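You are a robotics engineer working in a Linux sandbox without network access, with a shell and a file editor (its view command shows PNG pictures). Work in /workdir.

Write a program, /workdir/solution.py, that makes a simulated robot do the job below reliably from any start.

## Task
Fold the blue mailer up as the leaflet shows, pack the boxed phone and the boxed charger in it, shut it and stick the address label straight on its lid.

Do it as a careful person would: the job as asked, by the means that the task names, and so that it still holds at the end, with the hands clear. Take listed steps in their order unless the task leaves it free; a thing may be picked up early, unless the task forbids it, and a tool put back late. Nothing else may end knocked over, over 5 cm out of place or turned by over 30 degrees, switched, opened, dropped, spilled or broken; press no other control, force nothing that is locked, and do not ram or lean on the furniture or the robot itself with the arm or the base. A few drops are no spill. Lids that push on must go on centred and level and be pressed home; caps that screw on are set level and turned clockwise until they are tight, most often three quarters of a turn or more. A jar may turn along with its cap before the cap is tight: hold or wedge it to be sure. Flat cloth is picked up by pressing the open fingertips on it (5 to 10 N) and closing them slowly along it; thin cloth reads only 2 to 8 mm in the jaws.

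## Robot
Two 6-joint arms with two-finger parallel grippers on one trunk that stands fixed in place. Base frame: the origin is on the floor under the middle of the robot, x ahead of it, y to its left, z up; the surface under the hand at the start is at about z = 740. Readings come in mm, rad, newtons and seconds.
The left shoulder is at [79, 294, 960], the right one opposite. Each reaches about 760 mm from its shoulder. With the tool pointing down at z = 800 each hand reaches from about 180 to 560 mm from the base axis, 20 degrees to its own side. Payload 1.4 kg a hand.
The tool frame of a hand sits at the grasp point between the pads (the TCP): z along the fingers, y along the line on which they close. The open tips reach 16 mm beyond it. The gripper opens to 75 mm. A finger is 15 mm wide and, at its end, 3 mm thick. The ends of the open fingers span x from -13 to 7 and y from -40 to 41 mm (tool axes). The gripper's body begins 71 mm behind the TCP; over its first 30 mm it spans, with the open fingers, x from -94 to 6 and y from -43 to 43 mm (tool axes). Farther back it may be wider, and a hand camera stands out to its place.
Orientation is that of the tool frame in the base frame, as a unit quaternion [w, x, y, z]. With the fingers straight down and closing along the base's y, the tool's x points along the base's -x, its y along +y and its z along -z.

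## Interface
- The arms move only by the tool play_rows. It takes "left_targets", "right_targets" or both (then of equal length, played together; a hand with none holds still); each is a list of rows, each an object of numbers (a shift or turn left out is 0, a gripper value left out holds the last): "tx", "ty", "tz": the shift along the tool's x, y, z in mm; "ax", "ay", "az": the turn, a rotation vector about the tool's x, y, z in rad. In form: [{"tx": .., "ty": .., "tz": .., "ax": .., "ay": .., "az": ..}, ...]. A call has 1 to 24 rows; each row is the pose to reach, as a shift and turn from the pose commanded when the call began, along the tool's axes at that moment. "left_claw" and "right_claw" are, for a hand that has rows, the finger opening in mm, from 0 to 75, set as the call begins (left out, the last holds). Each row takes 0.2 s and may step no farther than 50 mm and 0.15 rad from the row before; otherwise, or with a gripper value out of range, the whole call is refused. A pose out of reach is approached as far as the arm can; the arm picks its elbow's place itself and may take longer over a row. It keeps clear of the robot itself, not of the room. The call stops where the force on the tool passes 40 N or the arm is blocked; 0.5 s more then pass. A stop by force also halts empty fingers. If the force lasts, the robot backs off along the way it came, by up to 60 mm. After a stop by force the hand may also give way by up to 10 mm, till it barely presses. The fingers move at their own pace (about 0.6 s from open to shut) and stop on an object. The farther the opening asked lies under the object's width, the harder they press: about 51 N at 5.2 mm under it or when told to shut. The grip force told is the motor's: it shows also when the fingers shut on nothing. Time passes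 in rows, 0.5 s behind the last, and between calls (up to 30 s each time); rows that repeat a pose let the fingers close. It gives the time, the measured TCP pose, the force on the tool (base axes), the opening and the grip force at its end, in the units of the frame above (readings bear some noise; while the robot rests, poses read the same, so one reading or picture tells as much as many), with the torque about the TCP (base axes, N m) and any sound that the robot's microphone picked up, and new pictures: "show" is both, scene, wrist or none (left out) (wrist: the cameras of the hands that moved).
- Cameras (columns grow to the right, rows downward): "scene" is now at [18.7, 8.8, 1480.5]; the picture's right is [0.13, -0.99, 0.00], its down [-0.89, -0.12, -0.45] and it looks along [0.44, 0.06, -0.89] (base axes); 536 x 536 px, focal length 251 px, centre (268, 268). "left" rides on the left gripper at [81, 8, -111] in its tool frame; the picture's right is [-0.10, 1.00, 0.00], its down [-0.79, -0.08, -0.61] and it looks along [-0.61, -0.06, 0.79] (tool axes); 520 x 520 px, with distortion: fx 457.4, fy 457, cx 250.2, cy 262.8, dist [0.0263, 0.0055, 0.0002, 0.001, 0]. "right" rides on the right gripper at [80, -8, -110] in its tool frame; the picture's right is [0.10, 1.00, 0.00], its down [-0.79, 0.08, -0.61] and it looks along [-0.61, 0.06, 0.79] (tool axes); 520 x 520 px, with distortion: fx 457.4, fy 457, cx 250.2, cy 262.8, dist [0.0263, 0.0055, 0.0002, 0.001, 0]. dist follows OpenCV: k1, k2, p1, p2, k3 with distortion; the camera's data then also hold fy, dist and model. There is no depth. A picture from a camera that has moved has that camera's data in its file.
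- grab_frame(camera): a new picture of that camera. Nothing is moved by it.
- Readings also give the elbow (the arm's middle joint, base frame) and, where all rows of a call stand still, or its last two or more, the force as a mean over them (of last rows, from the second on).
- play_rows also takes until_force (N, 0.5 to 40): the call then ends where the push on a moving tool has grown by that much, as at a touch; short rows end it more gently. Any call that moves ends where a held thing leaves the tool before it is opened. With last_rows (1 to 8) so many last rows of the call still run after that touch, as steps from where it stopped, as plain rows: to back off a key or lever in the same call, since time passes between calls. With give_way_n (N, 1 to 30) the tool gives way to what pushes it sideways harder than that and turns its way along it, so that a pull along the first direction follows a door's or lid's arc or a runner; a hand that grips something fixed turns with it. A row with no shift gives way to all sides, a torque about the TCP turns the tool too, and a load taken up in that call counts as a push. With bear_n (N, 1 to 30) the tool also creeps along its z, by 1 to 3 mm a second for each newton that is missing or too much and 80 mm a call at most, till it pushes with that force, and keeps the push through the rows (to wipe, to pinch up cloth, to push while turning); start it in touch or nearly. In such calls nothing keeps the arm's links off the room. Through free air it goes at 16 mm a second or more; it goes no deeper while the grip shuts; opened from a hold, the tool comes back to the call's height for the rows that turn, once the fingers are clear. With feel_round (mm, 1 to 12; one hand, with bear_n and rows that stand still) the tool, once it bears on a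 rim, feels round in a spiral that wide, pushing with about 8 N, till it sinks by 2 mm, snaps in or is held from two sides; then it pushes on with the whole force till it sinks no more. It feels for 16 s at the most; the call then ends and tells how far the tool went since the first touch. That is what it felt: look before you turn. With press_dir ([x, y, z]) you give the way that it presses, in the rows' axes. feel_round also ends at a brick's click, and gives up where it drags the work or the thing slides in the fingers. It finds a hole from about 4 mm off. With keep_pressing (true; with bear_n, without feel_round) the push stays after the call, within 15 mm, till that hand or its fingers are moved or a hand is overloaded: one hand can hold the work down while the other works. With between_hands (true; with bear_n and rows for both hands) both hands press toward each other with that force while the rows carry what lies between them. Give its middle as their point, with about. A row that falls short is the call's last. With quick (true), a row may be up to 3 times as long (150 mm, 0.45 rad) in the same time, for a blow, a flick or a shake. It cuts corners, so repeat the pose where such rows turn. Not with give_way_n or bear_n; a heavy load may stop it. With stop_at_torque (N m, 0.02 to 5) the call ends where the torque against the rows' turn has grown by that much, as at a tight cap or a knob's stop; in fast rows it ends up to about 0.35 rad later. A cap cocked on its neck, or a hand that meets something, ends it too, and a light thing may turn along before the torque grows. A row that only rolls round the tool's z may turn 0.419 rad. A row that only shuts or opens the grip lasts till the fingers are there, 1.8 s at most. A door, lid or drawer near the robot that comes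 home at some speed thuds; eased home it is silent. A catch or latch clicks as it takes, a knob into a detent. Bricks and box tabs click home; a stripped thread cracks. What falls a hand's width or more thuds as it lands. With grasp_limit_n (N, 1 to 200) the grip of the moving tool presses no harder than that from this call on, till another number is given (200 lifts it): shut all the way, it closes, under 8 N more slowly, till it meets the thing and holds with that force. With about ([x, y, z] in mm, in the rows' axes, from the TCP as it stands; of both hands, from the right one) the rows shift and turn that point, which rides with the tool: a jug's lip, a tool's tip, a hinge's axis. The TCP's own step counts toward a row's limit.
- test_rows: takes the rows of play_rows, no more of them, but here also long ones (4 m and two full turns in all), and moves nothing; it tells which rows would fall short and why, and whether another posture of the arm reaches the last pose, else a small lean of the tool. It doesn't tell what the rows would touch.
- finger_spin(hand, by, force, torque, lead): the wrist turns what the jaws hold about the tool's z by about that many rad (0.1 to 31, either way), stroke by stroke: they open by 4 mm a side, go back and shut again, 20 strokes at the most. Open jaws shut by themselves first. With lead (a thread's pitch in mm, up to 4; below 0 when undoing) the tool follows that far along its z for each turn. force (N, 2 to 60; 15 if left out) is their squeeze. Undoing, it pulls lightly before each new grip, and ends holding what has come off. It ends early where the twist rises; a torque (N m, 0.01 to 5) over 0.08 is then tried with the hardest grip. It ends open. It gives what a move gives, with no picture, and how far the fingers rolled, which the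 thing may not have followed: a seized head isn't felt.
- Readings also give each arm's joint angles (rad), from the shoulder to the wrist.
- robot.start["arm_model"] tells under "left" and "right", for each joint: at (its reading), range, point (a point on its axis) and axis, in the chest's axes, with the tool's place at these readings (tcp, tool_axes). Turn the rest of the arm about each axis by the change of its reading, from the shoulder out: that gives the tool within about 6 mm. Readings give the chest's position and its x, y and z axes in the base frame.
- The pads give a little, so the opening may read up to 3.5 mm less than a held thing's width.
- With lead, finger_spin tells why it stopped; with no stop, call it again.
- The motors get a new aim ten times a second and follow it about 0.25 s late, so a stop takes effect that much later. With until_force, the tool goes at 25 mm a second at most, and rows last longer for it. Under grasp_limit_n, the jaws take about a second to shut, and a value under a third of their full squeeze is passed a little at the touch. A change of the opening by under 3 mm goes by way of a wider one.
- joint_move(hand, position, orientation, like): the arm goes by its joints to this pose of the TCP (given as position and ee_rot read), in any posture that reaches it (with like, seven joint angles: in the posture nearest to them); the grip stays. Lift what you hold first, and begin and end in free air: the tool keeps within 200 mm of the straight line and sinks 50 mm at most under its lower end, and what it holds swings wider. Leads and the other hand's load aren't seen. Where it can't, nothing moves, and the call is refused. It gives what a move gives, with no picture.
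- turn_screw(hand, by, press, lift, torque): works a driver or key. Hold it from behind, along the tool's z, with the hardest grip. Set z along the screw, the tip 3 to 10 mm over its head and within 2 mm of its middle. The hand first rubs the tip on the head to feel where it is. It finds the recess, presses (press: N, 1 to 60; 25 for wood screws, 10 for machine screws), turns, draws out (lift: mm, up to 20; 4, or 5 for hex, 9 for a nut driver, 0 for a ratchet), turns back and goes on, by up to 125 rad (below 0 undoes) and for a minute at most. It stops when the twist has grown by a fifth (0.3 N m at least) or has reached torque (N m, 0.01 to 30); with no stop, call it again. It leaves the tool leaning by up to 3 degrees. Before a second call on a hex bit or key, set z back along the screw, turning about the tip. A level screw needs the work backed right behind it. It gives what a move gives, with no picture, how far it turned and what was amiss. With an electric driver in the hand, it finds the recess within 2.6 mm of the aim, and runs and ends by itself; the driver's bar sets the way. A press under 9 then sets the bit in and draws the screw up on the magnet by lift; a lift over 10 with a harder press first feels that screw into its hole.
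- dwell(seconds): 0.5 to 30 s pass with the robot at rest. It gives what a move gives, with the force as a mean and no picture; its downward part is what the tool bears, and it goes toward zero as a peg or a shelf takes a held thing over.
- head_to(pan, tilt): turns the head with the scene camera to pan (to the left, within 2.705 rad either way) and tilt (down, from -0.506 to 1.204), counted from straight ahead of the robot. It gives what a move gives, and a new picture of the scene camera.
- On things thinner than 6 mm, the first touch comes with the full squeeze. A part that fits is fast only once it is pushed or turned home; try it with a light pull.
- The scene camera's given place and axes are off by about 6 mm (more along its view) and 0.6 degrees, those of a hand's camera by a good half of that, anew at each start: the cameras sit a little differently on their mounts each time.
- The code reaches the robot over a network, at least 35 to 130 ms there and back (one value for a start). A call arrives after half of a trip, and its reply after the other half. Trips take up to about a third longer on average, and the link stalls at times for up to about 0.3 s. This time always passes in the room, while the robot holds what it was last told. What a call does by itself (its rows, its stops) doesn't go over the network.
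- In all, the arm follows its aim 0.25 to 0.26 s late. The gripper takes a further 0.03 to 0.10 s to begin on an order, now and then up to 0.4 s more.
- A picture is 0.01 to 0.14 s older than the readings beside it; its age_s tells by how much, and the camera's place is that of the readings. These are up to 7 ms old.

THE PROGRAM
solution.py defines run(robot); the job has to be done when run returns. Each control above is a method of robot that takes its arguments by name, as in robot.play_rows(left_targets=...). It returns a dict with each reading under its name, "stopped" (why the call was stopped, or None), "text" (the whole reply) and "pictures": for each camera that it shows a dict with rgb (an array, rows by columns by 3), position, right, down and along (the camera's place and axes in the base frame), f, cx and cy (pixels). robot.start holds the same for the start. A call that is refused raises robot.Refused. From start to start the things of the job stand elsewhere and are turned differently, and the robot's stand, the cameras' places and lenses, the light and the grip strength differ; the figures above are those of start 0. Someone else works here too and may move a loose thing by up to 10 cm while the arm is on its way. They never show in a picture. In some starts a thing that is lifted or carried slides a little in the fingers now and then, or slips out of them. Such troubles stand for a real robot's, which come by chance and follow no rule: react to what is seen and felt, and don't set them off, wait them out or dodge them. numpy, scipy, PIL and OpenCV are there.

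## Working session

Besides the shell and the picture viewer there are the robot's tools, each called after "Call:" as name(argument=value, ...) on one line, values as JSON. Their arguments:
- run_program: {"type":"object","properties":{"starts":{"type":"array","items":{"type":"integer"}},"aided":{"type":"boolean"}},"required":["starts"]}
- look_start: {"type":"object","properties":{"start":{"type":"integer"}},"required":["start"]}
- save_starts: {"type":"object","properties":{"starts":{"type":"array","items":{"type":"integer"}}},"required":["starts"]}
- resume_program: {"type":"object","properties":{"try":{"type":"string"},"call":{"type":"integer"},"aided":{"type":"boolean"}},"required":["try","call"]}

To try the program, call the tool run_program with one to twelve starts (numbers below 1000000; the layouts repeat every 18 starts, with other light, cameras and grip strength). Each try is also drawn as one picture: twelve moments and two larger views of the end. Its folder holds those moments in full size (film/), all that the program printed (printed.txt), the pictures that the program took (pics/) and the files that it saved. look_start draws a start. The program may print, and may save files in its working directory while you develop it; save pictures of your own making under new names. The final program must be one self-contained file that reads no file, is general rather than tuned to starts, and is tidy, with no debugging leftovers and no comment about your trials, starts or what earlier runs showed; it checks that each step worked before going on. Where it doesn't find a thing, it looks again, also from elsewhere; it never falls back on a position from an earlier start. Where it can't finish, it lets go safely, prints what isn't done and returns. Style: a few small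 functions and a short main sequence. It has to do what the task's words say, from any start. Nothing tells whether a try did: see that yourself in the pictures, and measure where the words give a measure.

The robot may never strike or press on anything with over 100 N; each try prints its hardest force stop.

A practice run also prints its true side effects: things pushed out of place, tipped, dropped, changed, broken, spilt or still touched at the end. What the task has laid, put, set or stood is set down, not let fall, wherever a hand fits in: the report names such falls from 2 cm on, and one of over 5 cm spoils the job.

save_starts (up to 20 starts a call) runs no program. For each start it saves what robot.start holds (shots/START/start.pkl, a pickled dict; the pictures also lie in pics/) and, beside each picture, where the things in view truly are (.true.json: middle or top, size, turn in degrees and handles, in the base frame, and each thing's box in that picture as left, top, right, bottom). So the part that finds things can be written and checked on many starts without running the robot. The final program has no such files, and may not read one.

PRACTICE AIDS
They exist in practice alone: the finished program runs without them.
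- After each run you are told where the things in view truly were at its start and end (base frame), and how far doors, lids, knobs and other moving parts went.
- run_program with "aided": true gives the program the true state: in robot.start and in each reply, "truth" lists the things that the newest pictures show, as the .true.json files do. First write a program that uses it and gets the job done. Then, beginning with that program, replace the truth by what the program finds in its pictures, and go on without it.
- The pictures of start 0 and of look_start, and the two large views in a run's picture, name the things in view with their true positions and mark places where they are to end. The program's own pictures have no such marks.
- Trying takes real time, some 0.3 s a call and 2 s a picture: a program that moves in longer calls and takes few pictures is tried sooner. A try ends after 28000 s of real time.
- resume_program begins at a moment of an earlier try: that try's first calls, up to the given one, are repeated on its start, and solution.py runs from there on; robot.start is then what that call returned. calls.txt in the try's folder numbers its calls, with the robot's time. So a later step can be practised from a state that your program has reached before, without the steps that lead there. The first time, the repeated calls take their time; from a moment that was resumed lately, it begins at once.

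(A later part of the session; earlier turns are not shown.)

```bash
cd /workdir; cat src/p4_fold.py
```

```text
# ---------------------------------------------------------------- holding and sliding

# Where one hand pins the mailer while the other works on its left: pose, jaws, wrench, and the height to come down from.
HOLDS = {'far wall': (at([2, -205, 3], tilt(90, 0, -30)), 66, [0, 0, -28, 0, 336, 0], 30),
         'base': (at([-10, -38, 4], tilt(90, -5, -30)), 0, [0, 3, -21], 85),
         'goods': (at([-8, -18, 42], tilt(90, -20, -30)), 0, [0, 0, -20], 50),
         'wall': (at([-10, -89.5, 66], tilt(0, 0, -35)), 0, [0, 0, -24], 30)}


def hold(cell, side, spot):
    """Pin the mailer with the hand of the other side, and return the hand of this side for the work."""
    if cell.held != (HAND[-side], spot):
        release(cell)
        T, jaws, push, height = HOLDS[spot]
        holder = Hand(cell, HAND[-side], side)
        approach(holder, shift(T, z=height), jaws)
        holder.press(T, push)
        cell.held = holder.name, spot
    return Hand(cell, HAND[side], side)


def release(cell):
    if cell.held:
        (hand, spot), cell.held = cell.held, None
        Hand(cell, hand).lift(HOLDS[spot][3])
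        stand_by(cell, hand)


def two_tips(R, gape, first, second):
    """The wrench when the fingertip on the tool's +y side and the other one exert these forces."""
    return np.r_[np.add(first, second), np.cross(R[:, 1] * gape / 2, np.subtract(first, second))]


def side_touch(cell, side, point, target):
    """How easily, and in what pose, a hand puts its shut fingertips to a point on its side of the mailer and goes along to target."""
    space, flip, best = Space(cell, HAND[side], 0), np.diag([1, side, 1, 1]), (-np.inf, None)
    space.other = space.other + 1000 * np.r_[Z, 0]
    options = [(abs(yaw) / 30 + abs(to_x) / 10 + abs(to_y - 10 - point[2] * .7) / 10, at(point, tilt(yaw, to_x, to_y)))
               for yaw, to_x, to_y in product((0, -45, 45, -90, 90), (0, -15, 15, 30), (0, 10, 25))]
    for cost, T in sorted(options, key=lambda option: option[0]):
        if 8 - cost > best[0]:
            near = flip @ shift(T, 0, 14, 14) @ flip
            ease = min(8, space.ease([cell.mailer.pose @ near]), space.ease([target @ near], fixed=True))
            best = max(best, (ease - cost, T), key=lambda option: option[0])
    return best


def clamp(cell, target):
    """The best pair of hand poses for taking the mailer by its side edges, by its flat ears, or by its finished sides."""
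    shifts, options = (0, 15, -15) if cell.seated else (0, 30, -30), []
    for x, y in [(x, 226) for x in shifts] + [(x, 140) for x in (-80, 80) if max(cell.angles['front'], cell.angles['back']) < 5]:
        eases, poses = zip(*(side_touch(cell, side, [x, 98, 22] if side in cell.seated else [x, y, 0], target) for side in (1, -1)))
        options.append((min(eases) - abs(x) / 25, poses))
    return zip((Hand(cell, HAND[side], side) for side in (1, -1)), max(options, key=lambda option: option[0])[1])


def slide_mailer(cell, target):
    """Take the mailer between the fingertips of both hands and slide it over the table to the pose target."""
    def together(path, **options):
        cell.move({hand.name: hand.path(*path(T, -1.5 * Z * (T[2, 3] < 25), hand.flip @ way @ hand.flip)) for hand, T in touches}, **options)

    def carried_by(T, down, D):
        along = apply(D, T[:3, 3]) - T[:3, 3]
        rub = down + .6 * down[2] * -along / (np.linalg.norm(along) + 3)
        return [(blend(np.eye(4), D, t) @ T, rub - 3 * blend(np.eye(4), D, t)[:3, 1]) for t in (.05, .25, .5, .75, 1)]

    touches, way = list(clamp(cell, target)), inv(cell.mailer.pose) @ target
    for hand, T in touches:
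        approach(hand, shift(T, 0, 14, 20), 0)
    together(lambda T, down, D: [shift(T, 0, 14, 6)], settle=1)
    together(lambda T, down, D: [(shift(T, 0, 13, -1), down), (shift(T, z=-1), down - Y), (T, down - 3 * Y)], step=4)
    together(carried_by, step=12, hold=1)
    for _ in range(2):
        cell.move({name: [(arm.goal, arm.wrench + np.r_[(arm.goal - arm.pose)[:2, 3] / 5, 0, NIL])] for name, arm in cell.arms.items()}, hold=1)
    cell.mailer.pose = target
    together(lambda T, down, D: [(T, down), shift(T, 0, 14, 2), shift(T, 0, 18, 25)], step=8)


# ---------------------------------------------------------------- front and back wall

def round_crease(crease, way, angle, along, off=0.):
    """The point so far along a panel that stands at this angle, and so far off its outer face."""
    c, s = np.cos(np.radians(angle)), np.sin(np.radians(angle))
    return crease + along * (c * way + s * Z) + off * (s * way - c * Z)


def bear_down(hand, way):
    """Press an overfolded wall on, so that it springs back no farther than upright."""
    for ahead, down, rows in ((4, 4.5, 0), (4.5, 8.5, 0), (6, 14, 0), (7.5, 19, 0), (8, 23, 3)):
        hand.go((at(hand.tip(), hand.goal[:3, :3]), [way * ahead, 0, -down]), step=7, hold=rows)


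def pry_front(cell):
    """One fingertip pins the base behind the crease while the other levers the front wall up by its edge."""
    def lever(point, lean, gape, pin=0, lift=0):
        R = tilt(-90, lean)
        return at(point, R, gape / 2), two_tips(R, 63, -(pin + lift) * Z, lift * turn(Y, lean) @ Z)

    def pivot():
        return np.r_[hand.tip(hand.arm.width / 2)[:2], 3]

    hand, start = Hand(cell, 'left'), np.radians(cell.angles['front'])
    edge = np.array([-51.6 - 63 * np.cos(start), -35 if heading(cell.mailer.pose) > 9 else 45, 3])
    T, push = lever(edge + 70.5 * X, -3.5, 75, 21, -4)
    if not cell.held:
        park(cell, 'right')
    approach(hand, shift(T, z=25), 75)
    hand.press(T, push)
    for jaws in (58, 56.7, 55.4):
        if jaws == 58 or hand.arm.grip < 8:
            hand.go(lever(edge + 64 * X, -3.5, 64, 21, -4), jaws=jaws * np.cos(.8 * start), grip=25, hold=9)
    hand.go(lever(pivot(), 1, hand.arm.width, 18, 1), lever(pivot(), 14, hand.arm.width, 14, 8), step=4)
    point, gape = pivot(), hand.arm.width
    lean = 36 if gape > 49 else 14
    hand.go(lever(point, lean, gape, 11, 6.4), jaws=43, grip=24, step=6)
    hand.go(lever(point + Z, lean, hand.arm.width + 6), jaws=hand.arm.width + 6)
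    hand.go(lever(point + 8 * Z, lean, 70), lever(point + 70 * Z, 20, 70), jaws=70, step=12)


# By the back wall's angle: the fingertip along it, to the left and off it; the hand's tilt; the push across, along and to the right.
BACK_SWEEP = ((12, 178, 54, 20, 0, -20, 45, .1, 0, .2), (28, 178, 46, 20, 0, -18, 58, .8, 0, .7),
              (45, 178, 44, 15, 0, -8, 58, 1, 0, .5), (65, 178, 46, 10, 0, 0, 52, 1, 0, .2),
              (88, 170, 45, 7, 10, 5, 42, 1, .5, 0), (105, 145, 30, 6, 55, 14, 28, 1, 1, 0),
              (120, 90, 20, 5, 70, 18, 20, 1, 1.5, 0), (135, 58, 20, 5, 70, 12, 15, 1, 1.5, 0))


def behind_lid(angle, effort=1.):
    along, y, off, yaw, to_x, to_y, across, inward, right = lookup(angle, BACK_SWEEP)
    return (at(round_crease([51.6, y, 1.5], X, angle, along, off), tilt(yaw, to_x, to_y)),
            effort * (round_crease(NIL, X, angle, -inward, -400 / along * across) - right * Y))


def raise_back(cell):
    """Press on the started front wall, which rocks the lid off the table; reach under it and swing it up."""
    def rocker(x, lean, jaw, front, rear):
        R = turn(Y, lean) @ tilt(90, 0, -15)
        return at([x, 0, 3], R, jaw), two_tips(R, 74, -front * Z, -rear * Z)

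    release(cell)
    holder, hand = Hand(cell, 'right'), Hand(cell, 'left')
    T, push = rocker(-99, -14, 37.5, 7, 0)
    approach(holder, shift(T, z=25), 75)
    holder.go(shift(T, z=25), settle=1)
    holder.go(T, (T, push), step=5)
    hand.travel(at(round_crease([51.6, 105, 1.5], X, 12, 180, 28), tilt(0, -25, 30)), 0)
    hand.go(hand.goal, settle=1)
    hand.go(behind_lid(12, 0), step=12)
    holder.go(rocker(-99, -4, 37.5, 7, 2), rocker(-25, 6, -37.5, 0, 22), step=3)
    hand.go(*map(behind_lid, (28, 45, 65, 88)), step=12, hold=1)
    hand.go(behind_lid(65, .4), behind_lid(45, 0), behind_lid(35, 0), step=15)
    cell.angles['back'] = 39
    holder.lift()
    T, jaws, push, height = HOLDS['far wall']
    holder.travel(shift(T, z=height), jaws)
    holder.press(T, push)
    cell.held = 'right', 'far wall'


def at_front(point, lean, jaw=0):
    """The tool frame that puts the lower corner of a fingertip on a point, with the jaws across the front wall."""
    R = turn(Y, lean) @ tilt(-90, 0, 30)
    return at(point - 6 * R[:, 0], R, jaw)


def on_front(angle, along, off=0., y=10):
    return round_crease([-51.6, y, 1.5], -X, angle, along, off)


def fork_front(hand, start):
    """Take the started front wall between the closing fingers, turn it in over the base and let it back."""
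    def fork(angle):
        lean = -3 * (90 - angle) / (90 - start)
        slant = np.radians(angle - lean)
        point = on_front(angle, 63, 1.5) - depth * turn(Y, lean) @ Z
        return at_front(point, lean, -min(gape - 8, (depth * np.cos(slant) + 3) / np.sin(slant)) / 2), [0, 0, -5, 0, 200, 0]

    edge, inner = on_front(start, 63, 1.5), on_front(start, max(10, 63 - 22 / np.sin(np.radians(start))), -1.5)
    gape = inner[0] - edge[0] + 8
    depth = edge[2] - inner[2] - 2 + .05 * gape
    hand.travel(shift(at_front(inner, -3, gape / 2), z=30), gape)
    hand.press(at_front(inner, -3, gape / 2), -5 * Z)
    hand.go((fork(start)[0], -6 * Z), jaws=0, grip=25, hold=5)
    for angles in ((35, 45), (60, 75, 90)):
        hand.go(*[fork(max(angle, start)) for angle in angles], step=5.5)
    hand.go(*[(at_front(on_front(90 + lean, 63 - depth), lean), [0, 0, -6, 0, 200, 0]) for lean in (10, 20, 36)], jaws=0, grip=50, step=8)
    hand.go((at_front(on_front(115, 38, 2), 22, -12.5), [1, 0, -1]), jaws=25, step=6, hold=1)
    hand.go(*[at_front(on_front(*spot), lean, -12.5) for *spot, lean in ((100, 38, 2, 10, 10), (75, 42, 3, 14, 0), (52, 52, 4, 22, 0))], step=10)


def fold_front(cell):
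    """Bring the front wall up, sweep it in over the base and press it down."""
    hand, start = hold(cell, 1, 'far wall'), max(cell.angles['front'], 15)
    if start < 45:
        fork_front(hand, start)
    else:
        T = at_front(on_front(start - 12, 52, 4, 22), 0, -12.5)
        hand.travel(shift(T, z=40), 25)
        hand.go(T, step=12)
    hand.go(hand.goal, settle=1)
    hand.go(*[(at_front(on_front(angle, 54, 2, 22), lean, -12.5), [ahead, 0, -down])
              for angle, lean, ahead, down in ((72, 0, .5, 0), (92, 3, 1, .5), (110, 5, 1.3, 1.3), (128, 5, 1.5, 3))], step=8)
    bear_down(hand, 1)
    hand.go(*[shift(hand.pose, x, 0, z) for x, z in ((0, 0), (-14, 14), (-38, 24), (-62, 28), (-58, 70))], step=12)


def fold_back(cell):
    """Swing the lid over the base and press the back wall down."""
    hand, start = hold(cell, 1, 'far wall'), min(cell.angles['back'], 85)
    hand.travel(shift(behind_lid(start - 6)[0], y=62), 0)
    hand.go(behind_lid(start - 6, 0), step=15)
    hand.go(*[behind_lid(angle) for angle in (45, 65, 88, 105, 115) if angle > start], step=12)
    hand.go(behind_lid(120, .7), (behind_lid(135)[0], [-1.5, 0, -2.5]), step=7)
    bear_down(hand, -1)
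    hand.go(hand.pose)
    hand.go(*[behind_lid(angle, 0) for angle in (135, 120, 105, 88)], shift(behind_lid(88)[0], 25), step=20)


# ---------------------------------------------------------------- ears and side walls

# By an ear's angle: that of its wall, which gives way, and the hand's tilt at the back and at the front.
EAR_SWEEP = ((-34, 78, 20, 15, 42, 60, -22, 37), (-12, 78, 20, 15, 44, 60, -22, 38), (15, 80, 20, 10, 45, 60, -24, 40),
             (45, 80, 20, 0, 47, 60, -25, 40), (70, 78, 20, -10, 48, 60, -25, 40), (95, 74, 20, -15, 50, 60, -24, 40),
             (120, 68, 20, -20, 50, 60, -20, 40), (140, 63, 20, -25, 50, 60, -15, 40), (155, 60, 20, -25, 50, 60, -13, 40),
             (168, 58, 20, -25, 50, 60, -13, 40))


def fold_ear(cell, wall, side):
    """Sweep an ear round with the shut fingertips, nearly onto its wall."""
    right_wall(cell, wall, side)
    hand, end, ear, path = hold(cell, side, 'base'), ENDS[wall], (wall + ' ear', 1), []
    for angle, leaning, *tilts in EAR_SWEEP:
        panel = folded({wall: leaning, ear: angle})[ear]
        T = at(apply(panel, [end * 69, 125 if angle < 80 else 123, -6]), tilt(*tilts[:3] if end > 0 else tilts[3:]))
        path.append((shift(T, z=max(0, 20 - apply(T, 16 * Z)[2])), 1.4 * (angle > 0) * panel[:3, 2]))
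    hand.travel(shift(path[0][0], 0, 35, 15), 0)
    hand.go(path[0], step=12, settle=1)
    hand.go(path[1], step=8)
    for T, push in path[2:6]:
        hand.follow(T, push, within=6)
    hand.go(*path[6:], step=6)
    hand.go(*[shift(hand.goal, -end * x, y, z) for x, y, z in (NIL, (25, -3, 8), (40, 20, 45))], step=20)
    cell.angles.update({wall: 60, (wall + ' ear', side): 85})
    right_wall(cell, wall, side)


def right_wall(cell, wall, side, least=73):
    """Bring a wall that was pushed out upright again, the back one by the lid's wing."""
    if cell.angles[wall] < least:
        hand, end = hold(cell, side, 'base'), ENDS[wall]
        T = at([54, 122, 122], tilt(0, -14, 20)) if end > 0 else at([-64, 60, 48], tilt(30, -10, 25))
        hand.travel(shift(T, end * (20 + T[2, 3] / 45 * (90 - cell.angles[wall])), 2), 0)
        hand.go((T, -1.5 * end * X), step=12)
        hand.go(shift(T, 18 * end, 2), shift(T, 18 * end, 40, 15), step=20)
        cell.angles[wall] = 83


def squeeze(hand, T, back, grip):
    """Shut the jaws on a flap and its wall, and let the flap spring back toward x by back."""
    hand.go(T, jaws=0, grip=grip, step=4, hold=9)
    hand.go(shift(T, back), jaws=44, hold=2)


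def start_side(hand):
    """Push along the inner wall and lift its far edge by the friction of one pad, until its crease has given."""
    def edge(angle, inward, up):
        return at(round_crease([-27, 160, 0], Y, angle, 63.3), tilt(0, 0, 9), 15), round_crease(NIL, Y, angle, -inward, -up)

    T = edge(0, 0, 0)[0]
    for push in (9.5, 11, 8.5, 12):
        hand.travel(shift(T, 0, 12, 25), 30)
        hand.go(shift(T, 0, 12, 6), step=12, settle=1)
        hand.go((shift(T, 0, 12, -1), -4 * Z), (T, [0, -3, -4]), (T, [0, -push, -4]), (T, [0, -push, -1]), step=4)
        hand.go(edge(6, push, 1), edge(16, push, 1.8), edge(28, push, 2.3), edge(40, push - 1, 2), edge(52, push - 2, 1.7), step=5)
        lifted = np.linalg.norm(hand.tip(15)[1:] - [160, 0]) > 54
        hand.go(hand.pose, shift(hand.pose, 0, 12, 16), step=12)
        if lifted:
            return
    raise Trouble('the side does not come off the table')


# Paths of the pushing fingertip at a side: its place (y, z), the hand's lean, and the push (y, z).
BY_EDGE = ((225, 4, -8, 10, -4, .3), (221, 25, -12, 10, -3.6, .3), (208, 45, -16, 11, -2.8, .3), (191, 62, -21, 13, -2.2, .3),
           (176, 75, -25, 16, -2, .3), (156, 90, -25, 20, -1.8, .3), (135, 102, -25, 22, -1.7, 0), (112, 109, -25, 24, -1.6, -.3),
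           (95, 111, -25, 24, -1.5, -.5), (122, 102, -25, 27, -.5, 0), (140, 82, -25, 30, 0, 0))
BY_CREASE = ((178, 4, -20, 36, 0, 0), (163, 6, -20, 36, -3, .5), (160, 22, -22, 35, -3, 1.5), (152, 40, -25, 33, -2.5, 1.5))
UPRIGHT = ((141, 64, -25, 30, 0, 0), (124, 75, -25, 27, -1, .3), (108, 81, -25, 22, -1.5, .3), (93, 82.5, -25, 18, -2, 0))
TAKE_AGAIN = ((102, 110, -25, 30, 0, 0), (102, 78, -25, 30, 0, 0), (45, 77, -25, 30, -2, 0))
ROLL_DOWN = ((70, 52, -25, 12, 0, -4), (68, 42, -25, 8, 0, -3), (68, 32, -25, 5, .5, -2))


def side_path(rows, gape):
    return [(at([-16, y, z], tilt(0, to_x, to_y), -gape / 2), [0, *push]) for y, z, to_x, to_y, *push in rows]


def raise_side(hand, rows):
    """Reach under a started side and swing it up; then set the inner finger just above its top and push it upright."""
    path = side_path(rows, 0)
    hand.travel(shift(path[0][0], 0, 14, 20), 0)
    hand.go(shift(path[0][0], y=10), step=12, settle=1)
    hand.go(path[0], step=3)
    hand.go(*path[1:], step=10)
    path = side_path(UPRIGHT, 40)
    hand.go(path[0], jaws=40, step=12, settle=1)
    hand.go(*path[1:], step=8, hold=1)


def bend_top(hand):
    """Roll the inner wall over with the inner finger, which bears so close to the top crease that this one gives."""
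    def finger(angle, force):
        return at(round_crease(crease, Y, angle, 18), tilt(0, -25, 18), -20), round_crease(NIL, Y, angle, -force / 8, -force)

    crease, force, last = np.array([-16, 95.5, 64.6]), 3, 180
    for _ in range(16):
        _, y, z = hand.tip(-20) - crease
        angle = max(105, np.degrees(np.arctan2(z, y)) % 360)
        if angle > 200:
            break
        force, last = min(force + 2 * (angle < last + 6), 12), angle
        if angle < 135 and force > 5 and not 14.5 < np.hypot(y, z) < 23:
            hand.go(shift(finger(90, 0)[0], 0, 12, -1), step=8, settle=1)
            force = 5
        hand.go(finger(angle + 7, force), step=4)


def fold_side(cell, side):
    """Raise the outer wall and fold the inner wall over the ears; a side that has sprung back is taken between both fingers."""
    for wall in ENDS:
        right_wall(cell, wall, side, 73 if cell.seated else 90)
    hand, (outer, top, inner) = hold(cell, side, 'base'), (cell.angles[name, side] for name in SIDE_PARTS)
    if outer > 30 and top + inner > 60:
        path = side_path(TAKE_AGAIN, 60)
        hand.travel(path[0][0], 60)
        hand.go(*path[1:], step=8)
        hand.go(*side_path([(61, 67, -25, 30, -1.5, 0)], 40), jaws=40, step=8, hold=1)
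    else:
        if outer + (top + inner) / 2 < 6:
            start_side(hand)
        raise_side(hand, BY_CREASE if top + inner > 35 else BY_EDGE)
        bend_top(hand)
    hand.go(*side_path(ROLL_DOWN, 40), step=6)
    hand.go(at([-20, 84, 26], tilt(0, -20)), jaws=24, step=4, hold=1)
    seat_wall(hand, side)


def seat_wall(hand, side):
    """Pinch the doubled wall and drag its inner half down until the tab clicks into the base."""
    cell, T, drag = hand.cell, at([-29, 90, 30], tilt(0, -11)), [4, 0, -26]
    cell.heard = ''
    for _ in range(3):
        hand.go(shift(T, z=-9), jaws=22, step=4)
        hand.go((T, 3 * Z), jaws=7.5, step=4, hold=3)
        if not 10.8 < hand.arm.width < 20:
            break
    for grip in (17, 15, 19, 16, 21, 14, 18, 20, 16, 18) * (8.7 < hand.arm.width < 20 or hand.arm.grip > 8):
        if 'click' in cell.heard:
            break
        hand.go(T, jaws=14, hold=2)
        hand.go(T, jaws=0, grip=grip, hold=6)
        for jaws in (7.6, 8.3):
            if hand.arm.grip > 22:
                hand.go(T, jaws=jaws, hold=2)
        if hand.arm.grip < 25:
            hand.go((T, drag), (shift(T, z=-6), drag), step=3, hold=2)
            hand.go(hand.pose)
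    hand.go(hand.pose, jaws=max(22, min(hand.arm.width + 10, 75)), hold=1)
    hand.go(shift(T, -8, 0, 48), step=25)
    if 'click' in cell.heard:
        cell.seated.add(side)
        cell.angles.update({(name, side): angle for name, angle in SEATED.items()})
        hand.go(at([-14, 90, 80], tilt(0, -20)), jaws=0, step=15)
        hand.press(at([-14, 90, 68], tilt(0, -20)), -22 * Z)
        hand.lift()


# ---------------------------------------------------------------- the lid

def fold_wing(cell, side):
    """Sweep the wing round with the rear finger, then squeeze it flat against the lid."""
    def sweep(angle):
        x, along, push = lookup(angle, ((-30, 62, 38, 0), (0, 54, 38, 1.2), (20, 45, 38, 2.2), (60, 45, 37, 2.2),
                                        (100, 49, 36, 2.2), (140, 50, 34, 1.8)))
        swung = turn(Z, angle)
        return at([x, 82.5, 108] + swung @ [5, along, 0], R, -31), -push * swung[:, 0]

    hand, R = hold(cell, side, 'goods'), tilt(-90, 0, 50)
    hand.travel(shift(sweep(-28)[0], 0, 60, 25), 62)
    hand.go(sweep(-28)[0], step=15, settle=1)
    for angles in ((0, 15, 30), (45, 60), (80, 100), (120, 140)):
        hand.go(*map(sweep, angles), step=7)
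    squeeze(hand, at([51, 58, 108], R), -14, 30)
    hand.go(hand.goal @ frame(p=-75 * Z), step=15)


def fold_tuck(cell):
    """Pinch the flap at the top of the upright lid and roll it forward."""
    def pinch(tuck, back, lid, push):
        T = folded({'back': back, 'lid': lid, 'tuck': tuck})['tuck'] @ at([249, -35, 1.5], R)
        return T, [push, 0, 0, 0, -150 * (push > 0), 0]

    hold(cell, -1, 'wall')
    hand, fingers = Hand(cell, 'right'), np.array([-1, 1, 0]) / np.sqrt(2)
    R, start = np.c_[np.cross(Z, fingers), Z, fingers], np.clip(cell.angles['tuck'], 0, 45)
    T = pinch(start, 87, 0, 0)[0]
    hand.travel(shift(T, 0, -60, 35), 50)
    hand.go(T, step=15, settle=1)
    hand.go(T, jaws=0, grip=45, hold=4)
    hand.go(pinch(max(start, 20), 85, -2, .7), pinch(50, 83, -6, 1.5), step=8)
    hand.go(pinch(75, 83, -9, 2), pinch(98, 83, -12, 2), step=8)
    hand.go(pinch(75, 86, -3, 0), pinch(55, 90, 0, 0), step=10)
    hand.go(hand.goal, jaws=40, hold=2)
    hand.go(hand.goal @ frame(p=-50 * Z), step=15)


def shut_lid(cell):
    """Swing the lid down from behind, curl its flap in with the front finger, and steer the flap into the box."""
    def panels(lid, tuck=0):
        return folded({'back': 91, 'lid': lid - 1, 'tuck': tuck})

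    def on_lid(lid, lean, gape, to_y=-27):
        return at(apply(panels(lid)['lid'], [198, 38, -1.5]), tilt(90, -lean, to_y), -gape / 2)

    def on_both(lid, tuck, along):
        span = apply(panels(lid)['lid'], [198, 38, -1.5]) - apply(panels(lid, tuck)['tuck'], [215 + along, 38, -.5])
        return on_lid(lid, np.degrees(np.arctan2(span[2], span[0])), np.linalg.norm(span)), np.linalg.norm(span)

    def shove(lid, force):
        return force * panels(lid)['lid'][:3, 2]

    hold(cell, -1, 'wall')
    hand, start = Hand(cell, 'right'), np.clip(cell.angles['lid'] + cell.angles['back'] - 90, 0, 50)
    hand.travel(on_lid(start - 24, 10, 0, -30), 0)
    hand.go(hand.goal, settle=1)
    hand.go(*[(on_lid(lid, lean, 0), shove(lid, force)) for lid, lean, force in ((0, 8, 1), (15, 5, 2.5), (30, 0, 2.8), (40, -8, 2.5))
              if lid >= min(start, 40)], step=10)
    push = hand.follow(on_lid(40, -10, 28), shove(40, 1.5), tries=1, jaws=28)
    push = hand.follow(on_lid(40, -10, 54), push, jaws=54)
    for tuck, along in ((58, 42), (70, 41), (82, 40), (94, 39), (106, 38), (116, 36)):
        T, gape = on_both(42, tuck, along)
        push = hand.follow(T, push + .8 * panels(42, tuck)['tuck'][:3, 2], jaws=gape)
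    for lid in (50, 58, 65):
        push = hand.follow(on_both(lid, 116, 36)[0], push)
    T, gape = on_both(71, 113, 29)
    hand.follow(T, push, jaws=gape)
    hand.go((on_lid(73, 30, 46), shove(73, 2.8) + 1.5 * X), jaws=46, step=8)
    hand.go((on_lid(75, 5, 60), shove(75, 3)), jaws=60, step=8)
    hand.go((on_lid(82, 0, 60), shove(82, 4)), (on_lid(90, -3, 60, -35), shove(90, 6)), step=6)
    hand.go((hand.goal, shove(90, 12)), step=4, hold=2)
    hand.lift(40)


def square_lid(cell):
    """Press on the shut lid and draw it toward the front, until the back wall stands upright."""
    hold(cell, -1, 'wall')
    hand, T = Hand(cell, 'right'), at([10, 0, LID_TOP], tilt(90, 0, -30))
    hand.travel(shift(T, z=25), 0)
    hand.press(T, [-3, 0, -10])
    hand.go((shift(T, -5), [-7, 0, -13]), step=2, hold=2)
    hand.lift()
```

```bash
cd /workdir; cat src/p6_main.py; cat src/p1_arm.py
```

```text
# ---------------------------------------------------------------- the job

def find_all(cell, view):
    """Find the flat blank, the room round it, the goods and the label; returns what is missing."""
    pose = match_mailer(view, {}, on_table(400, 60), 300, range(-60, 61, 4))[0]
    pose, score = match_mailer(view, {}, pose, 20, range(-4, 5))
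    if score < .5:
        return ['mailer']
    cell.mailer.pose = pose
    find_room(cell, view)
    return find_loose(cell, view)


def working_place(cell):
    """Where the blank lies within reach of both hands, and clear of the feeder, the leaflet and the room's wall.

    It lies square to the robot, unless that leaves a hand no room between the robot and the flat front wall.
    """
    wall = cell.corner[0] - cell.corner[1] - 550
    left = min(65, apply(cell.feeder, [[-21, -60, 0], [103, -60, 0]])[:, 1].min() - (150 if 1 in cell.seated else 290))
    x = max(cell.front + 95, min(cell.leaflet - (279 if cell.angles['back'] < 25 else 230), np.clip(wall + left + 10, 357, 377)))
    cramped = x < 338 and cell.angles['front'] < 16 and cell.angles['back'] < 25
    return on_table(x - 3 * cramped, min(left, max(x - wall, np.clip(cell.mailer.pose[1, 3], 25, 40))), 17 * cramped)


def hand_views(cell):
    """Show both hands' cameras the flat blank from many sides."""
    views = []
    for hand in SIDE:
        for T in calibration_poses(cell, hand):
            travel(cell, hand, T, 75)
            views.append(View(cell, hand))
        park(cell, hand)
    return views


def learn_arms(cell):
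    """Learn from the flat blank how far the arms' readings and the cameras' places are off."""
    seek(cell, find_all)
    before, cell.place = cell.mailer.pose, working_place(cell)
    views = hand_views(cell)
    scene = seek(cell, find_all)
    if gap(before, cell.mailer.pose) @ [1, 100] > 10:
        raise Trouble('the mailer has moved')
    calibrate(cell, [scene, *views])
    scene.camera = scene.placed(cell.scene_error)
    find_room(cell, scene)
    for thing in (*cell.goods, cell.label):
        thing.sure = False
    find_loose(cell, scene)


def line_up(cell):
    """Slide the mailer to the working place unless it lies near enough, or a half-folded side leaves nothing to take it by."""
    cell.place = working_place(cell)
    for _ in range(3 * all(side in cell.seated or sum(cell.angles[name, side] for name in SIDE_PARTS) < 10 for side in (1, -1))):
        off = *(cell.mailer.pose - cell.place)[:2, 3], heading(cell.mailer.pose) - heading(cell.place)
        if (np.abs(off) < [np.clip(cell.place[0, 3] - 310, 8, 14), 22, 6.5]).all():
            return
        release(cell)
        make_room(cell)
        slide_mailer(cell, cell.place)
        look(cell)


def back_off(cell, hand):
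    """Open a hand's fingers a little, and draw them back from the work."""
    arm, idle = cell.arms[hand], np.zeros(6)
    arm.load = arm.load[:0]
    cell.play([{hand: arm.aim}] * 3, **{hand + '_claw': min(arm.width + 10, 75.)})
    if not arm.sure:
        with suppress(Trouble):
            cell.swing(hand, fk(hand, arm.q))
    away = max(arm.pose @ frame(p=-60 * Z), shift(arm.pose, z=60), key=lambda T: min(margin(hand, T), 0))
    cell.move({hand: [(arm.pose, idle), (away, idle)]}, step=15)


def let_go(cell):
    """Take both hands off the work, the one that holds it last."""
    if cell.held:
        holder = Hand(cell, cell.held[0])
        holder.go((holder.pose, -15 * Z))
    for hand, arm in cell.arms.items():
        if arm.pose[2, 3] < TABLE + 240 and not (cell.held and hand == cell.held[0]):
            back_off(cell, hand)
    release(cell)


def recover(cell, doubt):
    """Let go and take stock after trouble, even if that gives more of it."""
    for _ in range(3):
        with suppress(Trouble):
            let_go(cell)
            return look(cell, doubt)
        for hand in sorted(SIDE, key=lambda hand: -cell.arms[hand].pose[2, 3]):
            with suppress(Trouble):
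                park(cell, hand)
        cell.held = None
    raise Trouble('the hands cannot get clear, or a thing is lost')


def prepare(cell):
    for _ in range(3):
        with suppress(Trouble):
            learn_arms(cell)
            return look(cell)
        let_go(cell)
    raise Trouble('not all things could be found')


def step(cell, action, expected, done, tries=7):
    """Repeat an action until it is seen to have worked; expected holds the angles that it should leave."""
    for _ in range(tries):
        if not done():
            try:
                line_up(cell)
                action()
                cell.angles.update(expected)
                look(cell, expected)
            except Trouble:
                recover(cell, expected)
    if not done():
        raise Trouble('it does not work')


def job(cell):
    """The steps of the job: what each is, its action, the angles that it should leave, and how to tell that it is done."""
    def stands(name, least):
        return lambda: cell.angles[name] >= least

    yield 'start the front wall', partial(pry_front, cell), {'front': 20}, stands('front', 16)
    yield 'raise the back wall', partial(raise_back, cell), {'back': 39, 'front': 10}, stands('back', 25)
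    yield 'fold the back wall', partial(fold_back, cell), {'back': 80}, stands('back', 74)
    yield 'lift the front wall', partial(pry_front, cell), {'front': 22, 'back': 78}, stands('front', 18)
    yield 'fold the front wall', partial(fold_front, cell), {'front': 78, 'back': 70}, stands('front', 74)
    for wall, s in (('front', 1), ('front', -1), ('back', -1), ('back', 1)):
        ear = wall + ' ear', s
        yield f'fold the {HAND[s]} {wall} ear', partial(fold_ear, cell, wall, s), {wall: 80, ear: 85}, stands(ear, 72)
    for s in (1, -1):
        yield (f'fold the {HAND[s]} wall', partial(fold_side, cell, s), {('outer', s): 89.6, 'front': 88, 'back': 88},
               partial(cell.seated.__contains__, s))
    for good in cell.goods:
        yield f'pack the {good.name}', partial(pack, cell, good), {}, partial(getattr, good, 'placed')
    for s in (1, -1):
        yield f'fold the {HAND[s]} wing', partial(fold_wing, cell, s), {('wing', s): 90, 'back': 89}, stands(('wing', s), 82)
    yield 'fold the tuck flap', partial(fold_tuck, cell), {'tuck': 48, 'back': 85}, stands('tuck', 38)
    yield 'shut the lid', partial(shut_lid, cell), {'lid': 91, 'tuck': 88, 'back': 90}, stands('lid', 84)
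    yield 'press the lid home', partial(square_lid, cell), {'lid': 91, 'back': 90}, stands('back', 87.5)
    yield 'stick the label on', partial(stick_label, cell), {'lid': 91}, lambda: cell.label.placed


def run(robot):
    cell = Cell(robot)
    steps = list(job(cell))
    try:
        prepare(cell)
        while steps:
            step(cell, *steps[0][1:])
            steps.pop(0)
    except (Trouble, robot.Refused) as trouble:
        print(f"Not done: {', '.join(what for what, *_ in steps)} ({trouble}).")
        with suppress(Trouble, robot.Refused):
            let_go(cell)
"""Fold a mailer, pack two boxed goods in it, shut it and label it, with two soft-jointed arms.

Lengths are in mm, forces in N, joint angles in rad and all other angles in degrees.
"""
import re
from contextlib import suppress
from functools import partial
from itertools import product

import cv2
import numpy as np
from scipy.sparse.csgraph import shortest_path
from scipy.spatial.distance import cdist
from scipy.spatial.transform import Rotation

TABLE = 740.
SIDE = {'left': 1, 'right': -1}
HAND = {1: 'left', -1: 'right'}
OTHER = {'left': 'right', 'right': 'left'}
X, Y, Z = np.eye(3)
NIL = np.zeros(3)


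class Trouble(Exception):
    """A step did not go as it should."""


# ---------------------------------------------------------------- frames

def spin(vector):
    return cv2.Rodrigues(np.array(vector, float))[0]


def turn(axis, degrees):
    return spin(axis * np.radians(degrees))


def frame(R=np.eye(3), p=NIL):
    T = np.eye(4)
    T[:3, :3], T[:3, 3] = R, p
    return T


def inv(T):
    return frame(T[:3, :3].T, -T[:3, :3].T @ T[:3, 3])


def apply(T, points):
    return np.asarray(points, float) @ T[:3, :3].T + T[:3, 3]


def shift(T, x=0, y=0, z=0):
    return frame(p=[x, y, z]) @ T


def twist(v):
    return frame(spin(v[3:]), v[:3])


def untwist(T):
    return np.r_[T[:3, 3], Rotation.from_matrix(T[:3, :3]).as_rotvec()]


def blend(A, B, t):
    return frame(A[:3, :3] @ spin(untwist(inv(A) @ B)[3:] * t), A[:3, 3] + t * (B[:3, 3] - A[:3, 3]))


def gap(A, B):
    """The distance and the angle (rad) between two frames."""
    return np.linalg.norm(untwist(inv(A) @ B).reshape(2, 3), axis=1)


def on_table(x, y, yaw=0):
    return frame(turn(Z, yaw), [x, y, TABLE])


def heading(T):
    return np.degrees(np.arctan2(T[1, 0], T[0, 0]))


def tilt(yaw, to_x=0, to_y=0):
    """Fingers down with the camera looking toward yaw, then the wrist leant toward +x and toward +y."""
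    return turn(X, -to_y) @ turn(Y, to_x) @ turn(Z, yaw) @ np.diag([-1., 1, -1])


def at(point, R, jaw=0):
    """The tool frame that puts the fingertips on a point, or the one tip that stands at jaw along the tool's y."""
    return frame(R, point - R @ [0, jaw, 16])


def fractions(count):
    count = int(np.ceil(count - 1e-6))
    return np.arange(1, count + 1) / count


def lookup(key, rows):
    """The other columns of a table, where its first column reads key."""
    columns = np.array(rows, float).T
    return [np.interp(key, columns[0], column) for column in columns[1:]]


def block(T, low, high, room):
    """A box, from corner low to corner high of frame T, that the arms should pass at a distance of room."""
    return inv(T @ frame(p=np.add(low, high) / 2)), np.subtract(high, low) / 2, room


def stack(blocks):
    return [np.array(column) for column in zip(*blocks)]


def clearance(blocks, balls):
    """For each of the stacked blocks, how much more room the balls leave it than is wanted."""
    frames, halves, wanted = blocks
    beyond = np.abs(frames[:, :3, :3] @ balls[:, :3].T + frames[:, :3, 3:]) - halves[:, :, None]
    return (np.linalg.norm(np.maximum(beyond, 0), axis=1) + np.minimum(beyond.max(1), 0) - balls[:, 3]).min(1) - wanted


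# ---------------------------------------------------------------- the arms

PLATE = block(np.eye(4), [-77, -420, 815], [162, 420, 858], 14)     # the robot's own, which it lets no aim come near
Q_MIN = np.array([-2.583, -1.535, .4, -1.535, .035, -2.059])
Q_MAX = np.array([3.019, 2.059, 3.054, 1.535, 3.106, 2.059])
Q_MID = np.array([.4, .6, 1.5, 1., 1.57, 0])
FLANGE = np.array([[0., 0, 1], [0, 1, 0], [-1, 0, 0]])
STIFF = np.array([80, 80, 80, 10, 10, 10]) * 1e3        # N mm / rad
DRAG = np.array([6, 16, 11, 7, 3, 8]) * 1e-3            # how far friction makes each joint lag
# The error model: joint zeros, flex under weight, gains, backlash, the arm's mount and the camera's mount.
ERROR_SPREAD = np.r_[.01, .013, .013, .055, .03, .05, 0, .001, .002, .005, .007, .004, np.full(6, .004), np.full(6, .001),
                     2.5, 1.5, 2, .003, .003, .002, 4, 4, 4, .004, .004, .003]
ERROR_MEAN = np.r_[np.zeros(6), 0, .0012, .0007, .01, .009, .0035, 0, 0, 0, 0, -.005, 0, -.0027, np.full(5, -.0007), 0, 0, -1, 0, -.016, np.zeros(7)]
# The readings are made to hold at a home pose, so wrong joint zeros show as this shift of the left arm's mount.
HOME_SHIFT = np.array([[0, 0, 0, 235, 0, 0], [284, 0, 0, 0, -162, 41], [0, 0, 0, -42, 0, 0]])
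# Balls (x, y, z, radius) that fill one finger and the rest of the hand, in the tool frame.
FINGER = np.array([[0, 1, 12, 5], [-2, 2, 2, 7], [-1, 4, -12, 8], [-18, 4, -12, 9], [-3, 6, -30, 10], [-20, 6, -30, 10],
                   [-36, 6, -31, 10], [-8, 11, -53, 15], [-32, 11, -53, 15], [-56, 11, -55, 15]], float)
PALM = np.array([[x, y, -83, 22] for x in (-12, -44, -76) for y in (-28, 0, 28)]
                + [[-45, -47, -80, 16], [-45, 47, -80, 16], [-44, 0, -125, 33], [-44, 0, -168, 36], [88, 8, -121, 24],
                   [0, 0, -124, 9], [18, 2, -124, 9], [36, 4, -124, 9], [54, 6, -124, 9]], float)


def chain(hand, q):
    """Joint points, joint axes and the tool frame at joint angles q."""
    s = SIDE[hand]
    R0 = spin(-s * q[0] * Z)
    R3 = R0 @ spin((q[1] + q[2] + q[3] - np.pi / 2) * Y)
    R4 = R3 @ spin(s * (q[4] - np.pi / 2) * Z)
    R5 = R4 @ spin(-s * q[5] * X)
    points = np.cumsum([[60, 300 * s, 960], R0 @ [20, 0, 0], R0 @ spin(q[1] * Y) @ [0, 0, 264],
                        R0 @ spin((q[1] + q[2] - np.pi / 2) * Y) @ [245, 0, 60], R3 @ [74, 0, 0], NIL], axis=0)
    axes = np.array([-s * Z, R0[:, 1], R0[:, 1], R0[:, 1], s * R3[:, 2], -s * R4[:, 0]])
    return points, axes, frame(R5 @ FLANGE, points[5] + R5 @ [166.3, 0, -44])


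def fk(hand, q):
    return chain(hand, q)[2]


def ik(hand, T):
    """Joint angles for a tool frame; where the arm is too short, its elbow is overstretched."""
    s = SIDE[hand]
    wrist = apply(T, [-44, 0, -166.3]) - [60, 300 * s, 960]
    bearing = np.arctan2(wrist[1], wrist[0])
    M = spin(-bearing * Z) @ T[:3, :3] @ FLANGE.T
    yaw, pitch = np.arcsin(np.clip(M[1, 0], -1, 1)), np.arctan2(-M[0, 0], -M[2, 0]) + np.pi / 2
    N = spin(-yaw * Z) @ spin(-pitch * Y) @ M
    out, up = np.hypot(*wrist[:2]) - 20 - 74 * np.cos(pitch), wrist[2] + 74 * np.sin(pitch)
    fore = np.hypot(245, 60)
    cosine = (out ** 2 + up ** 2 - 264 ** 2 - fore ** 2) / (2 * 264 * fore)
    bend = np.arccos(max(cosine, -1)) if cosine < 1 else 1 - cosine
    shoulder = np.arctan2(out, up) - np.arctan2(fore * np.sin(bend), 264 + fore * np.cos(bend))
    elbow = bend + np.arctan2(60, 245)
    return np.array([-s * bearing, shoulder, elbow, pitch + np.pi / 2 - shoulder - elbow, np.pi / 2 + s * yaw,
                     -s * np.arctan2(N[2, 1], N[1, 1])])


def margin(hand, T, zeros=0):
    """How far the nearest joint is from its limit at this tool frame; below 0 when out of reach."""
    q = ik(hand, T) - zeros
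    return min((q - Q_MIN).min(), (Q_MAX - q).min())


def true_tool(hand, q, way, error):
    """Where the tool truly is at motor angles q, which last ran in the directions way."""
    points, axes, T = chain(hand, q)
    weight = np.zeros(6)
    spots = [*(points[1:4] + points[2:5]) / 2, apply(T, [-35, 0, -115])]
    for spot, mass, n in zip(spots, (1.4, 1., .5, .9), (2, 3, 4, 6)):
        lever = spot - points[:n]
        weight[:n] += mass * 9.81e-3 * (axes[:n, 1] * lever[:, 0] - axes[:n, 0] * lever[:, 1])
    bent = q + error[:6] + error[6:12] * weight + error[12:18] * (q - Q_MID) + error[18:24] * way
    return frame(p=points[0] + HOME_SHIFT @ error[:6] * [1, SIDE[hand], 1]) @ twist(error[24:30]) @ frame(p=-points[0]) @ fk(hand, bent)


def read_tool(reply, hand):
    return frame(Rotation.from_quat(np.roll(reply[hand + '_ee_rot'], -1)).as_matrix(), reply[hand + '_position'])


class Arm:
    """One arm: where it truly is (pose), where it shall be (goal), and the pose commanded for that (aim)."""

    def __init__(self, hand, reply):
        self.hand, self.error, self.way, self.load = hand, ERROR_MEAN, np.zeros(6), np.zeros((0, 4))
        self.read(reply)
        self.rest(read_tool(reply, hand))

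    def read(self, reply):
        self.q = ik(self.hand, read_tool(reply, self.hand))
        self.width, self.grip = reply[self.hand + '_width'], reply[self.hand + '_finger_force']

    def rest(self, aim, sure=True):
        self.aim, self.goal_q, self.wrench, self.sure = aim, ik(self.hand, aim), np.zeros(6), sure
        self.goal = true_tool(self.hand, self.goal_q, self.way, self.error)

    @property
    def pose(self):
        return true_tool(self.hand, self.q, self.way, self.error)

    def motors(self, T):
        q = wanted = ik(self.hand, T)
        for _ in range(3):
            q = q + wanted - ik(self.hand, true_tool(self.hand, q, self.way, self.error))
        return q

    def slack(self, T):
        """How far the nearest motor is from its limit when the tool truly stands at T."""
        q = self.motors(T)
        return min((q - Q_MIN).min(), (Q_MAX - q).min())

    def command(self, T, wrench):
        """The aim under which the soft joints hold the tool at T while its fingertips exert the wrench."""
        q = self.motors(T)
        self.way = np.clip(self.way + (q - self.goal_q) / 1.5e-3, -1, 1)
        self.goal, self.goal_q, self.wrench = T, q, wrench
        points, axes, tool = chain(self.hand, q)
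        give = (np.cross(axes, apply(tool, 16 * Z) - points) @ wrench[:3] + axes @ wrench[3:]) / STIFF
        give /= max(1, *gap(tool, fk(self.hand, q + give)) / [92, .3])
        q = np.clip(q + DRAG * self.way + give, Q_MIN + .02, Q_MAX - .02)
        return shift(fk(self.hand, q), np.clip(-clearance(stack([PLATE]), self.balls(q, self.width))[0], 0, 20))

    def mend(self):
        """The aim that takes out what the joints still miss of their goal."""
        miss = self.goal_q - self.q
        back = (miss * self.way < 0) & (np.abs(miss) > 2e-3)
        step = miss * ((miss * self.way > 0) | back) - 1.6 * DRAG * self.way * back
        self.way = np.where(back, -self.way, self.way)
        return fk(self.hand, np.clip(ik(self.hand, self.aim) + np.clip(step, -.04, .04), Q_MIN + .02, Q_MAX - .02))

    def balls(self, q, width):
        """Balls that fill the arm when its joints truly stand at q: fingers first, the upper arm last."""
        points, axes, T = chain(self.hand, q)
        jaw = FINGER + [0, width / 2, 0, 0]
        tool = np.vstack([jaw, jaw * [1, -1, 1, 1], self.load, PALM * [1, SIDE[self.hand], 1, 1]])
        links = np.vstack([points[4] + SIDE[self.hand] * 45 * axes[4], np.linspace(points[3], points[2], 7),
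                           np.linspace(points[2], points[1], 6)[1:-1]])
        return np.vstack([np.c_[apply(T, tool[:, :3]), tool[:, 3]], np.c_[links, np.full(len(links), 40)]])

    @property
    def shape(self):
        return self.balls(ik(self.hand, self.pose), self.width)


class Rig:
    """Both arms on the robot."""

    def __init__(self, robot):
        self.robot, self.heard = robot, ''
        self.arms = {hand: Arm(hand, robot.start) for hand in SIDE}

    def play(self, rows, patient=True, **options):
        """Command rows of poses, for one hand or both, in as many steps and calls as the robot needs.

        The rows go on after one jolt, and after card has slipped from the fingers; any other stop is trouble.
        """
        steps = [{hand: arm.aim for hand, arm in self.arms.items()}]
        for row in rows:
            last = steps[-1]
            parts = fractions(max(max(1, *gap(last[hand], T) / [49, .148]) for hand, T in row.items()))
            steps += [{**last, **{hand: blend(last[hand], T, part) for hand, T in row.items()}} for part in parts]
        for k in range(1, len(steps), 24):
            now = steps[k:k + 24]
            targets = {hand + '_targets': [dict(zip(('tx', 'ty', 'tz', 'ax', 'ay', 'az'), untwist(inv(steps[k - 1][hand]) @ step[hand]).tolist()))
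                                           for step in now] for hand in rows[0]}
            reply = self.robot.play_rows(**targets, **options)
            self.heard += reply['text']
            stop = reply['stopped'] or ''
            reset, short = 'now the measured' in reply['text'], 'out of reach' in reply['text'] and not stop
            for hand, arm in self.arms.items():
                arm.read(reply)
                arm.aim = read_tool(reply, hand) if reset or short and hand in rows[0] else now[-1][hand]
            jolt, slip = 'force' in stop and patient, 'left the tool' in stop and not any(len(arm.load) for arm in self.arms.values())
            if reset and (jolt or slip):
                row = min(len(now), int(re.findall(r'row (\d+)|$', stop)[0] or 1))
                return self.play(steps[k - 1 + row:], patient and not jolt, **options)
            if short or stop:
                for hand in SIDE if reset else rows[0]:
                    self.arms[hand].rest(self.arms[hand].aim, sure=reset)
                raise Trouble(stop or 'an arm could not reach')

    def move(self, paths, step=10, jaws=None, hold=0, settle=0, grip=200):
        """Take one hand, or both in step, through lists of (true tool frame, wrench), by at most step mm a row."""
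        arms, rows = [self.arms[hand] for hand in paths], []
        if min(margin(hand, T) for hand, path in paths.items() for T, _ in path) < -.15:
            raise Trouble('a pose lies beyond the arm')
        for ends in zip(*paths.values()):
            legs = [(arm, arm.goal, arm.wrench, *end) for arm, end in zip(arms, ends)]
            count = max(max(1, *gap(A, B) / [step, min(.13, step / 100)], np.linalg.norm((g - f)[:3]) / 7) for _, A, f, B, g in legs)
            rows += [{arm.hand: arm.command(blend(A, B, t), f + (g - f) * t) for arm, A, f, B, g in legs} for t in fractions(count)]
        options = {} if jaws is None else {'grasp_limit_n': float(grip), **{hand + '_claw': float(jaws) for hand in paths}}
        self.play(rows + rows[-1:] * hold, **options)
        for _ in range(settle):
            self.play([{arm.hand: arm.mend() for arm in arms}])

    def swing(self, hand, T):
        """Go to T by the robot's own joint move, after which the commanded pose is known exactly."""
        arm = self.arms[hand]
        quaternion = np.roll(Rotation.from_matrix(T[:3, :3]).as_quat(), 1)
        before = arm.q
        try:
            arm.read(self.robot.joint_move(hand=hand, position=T[:3, 3].tolist(), orientation=quaternion.tolist()))
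        except self.robot.Refused as refusal:
            raise Trouble(refusal)
        arm.way = np.clip(arm.way + (arm.q - before) / 1.5e-3, -1, 1)
        arm.rest(T)
```

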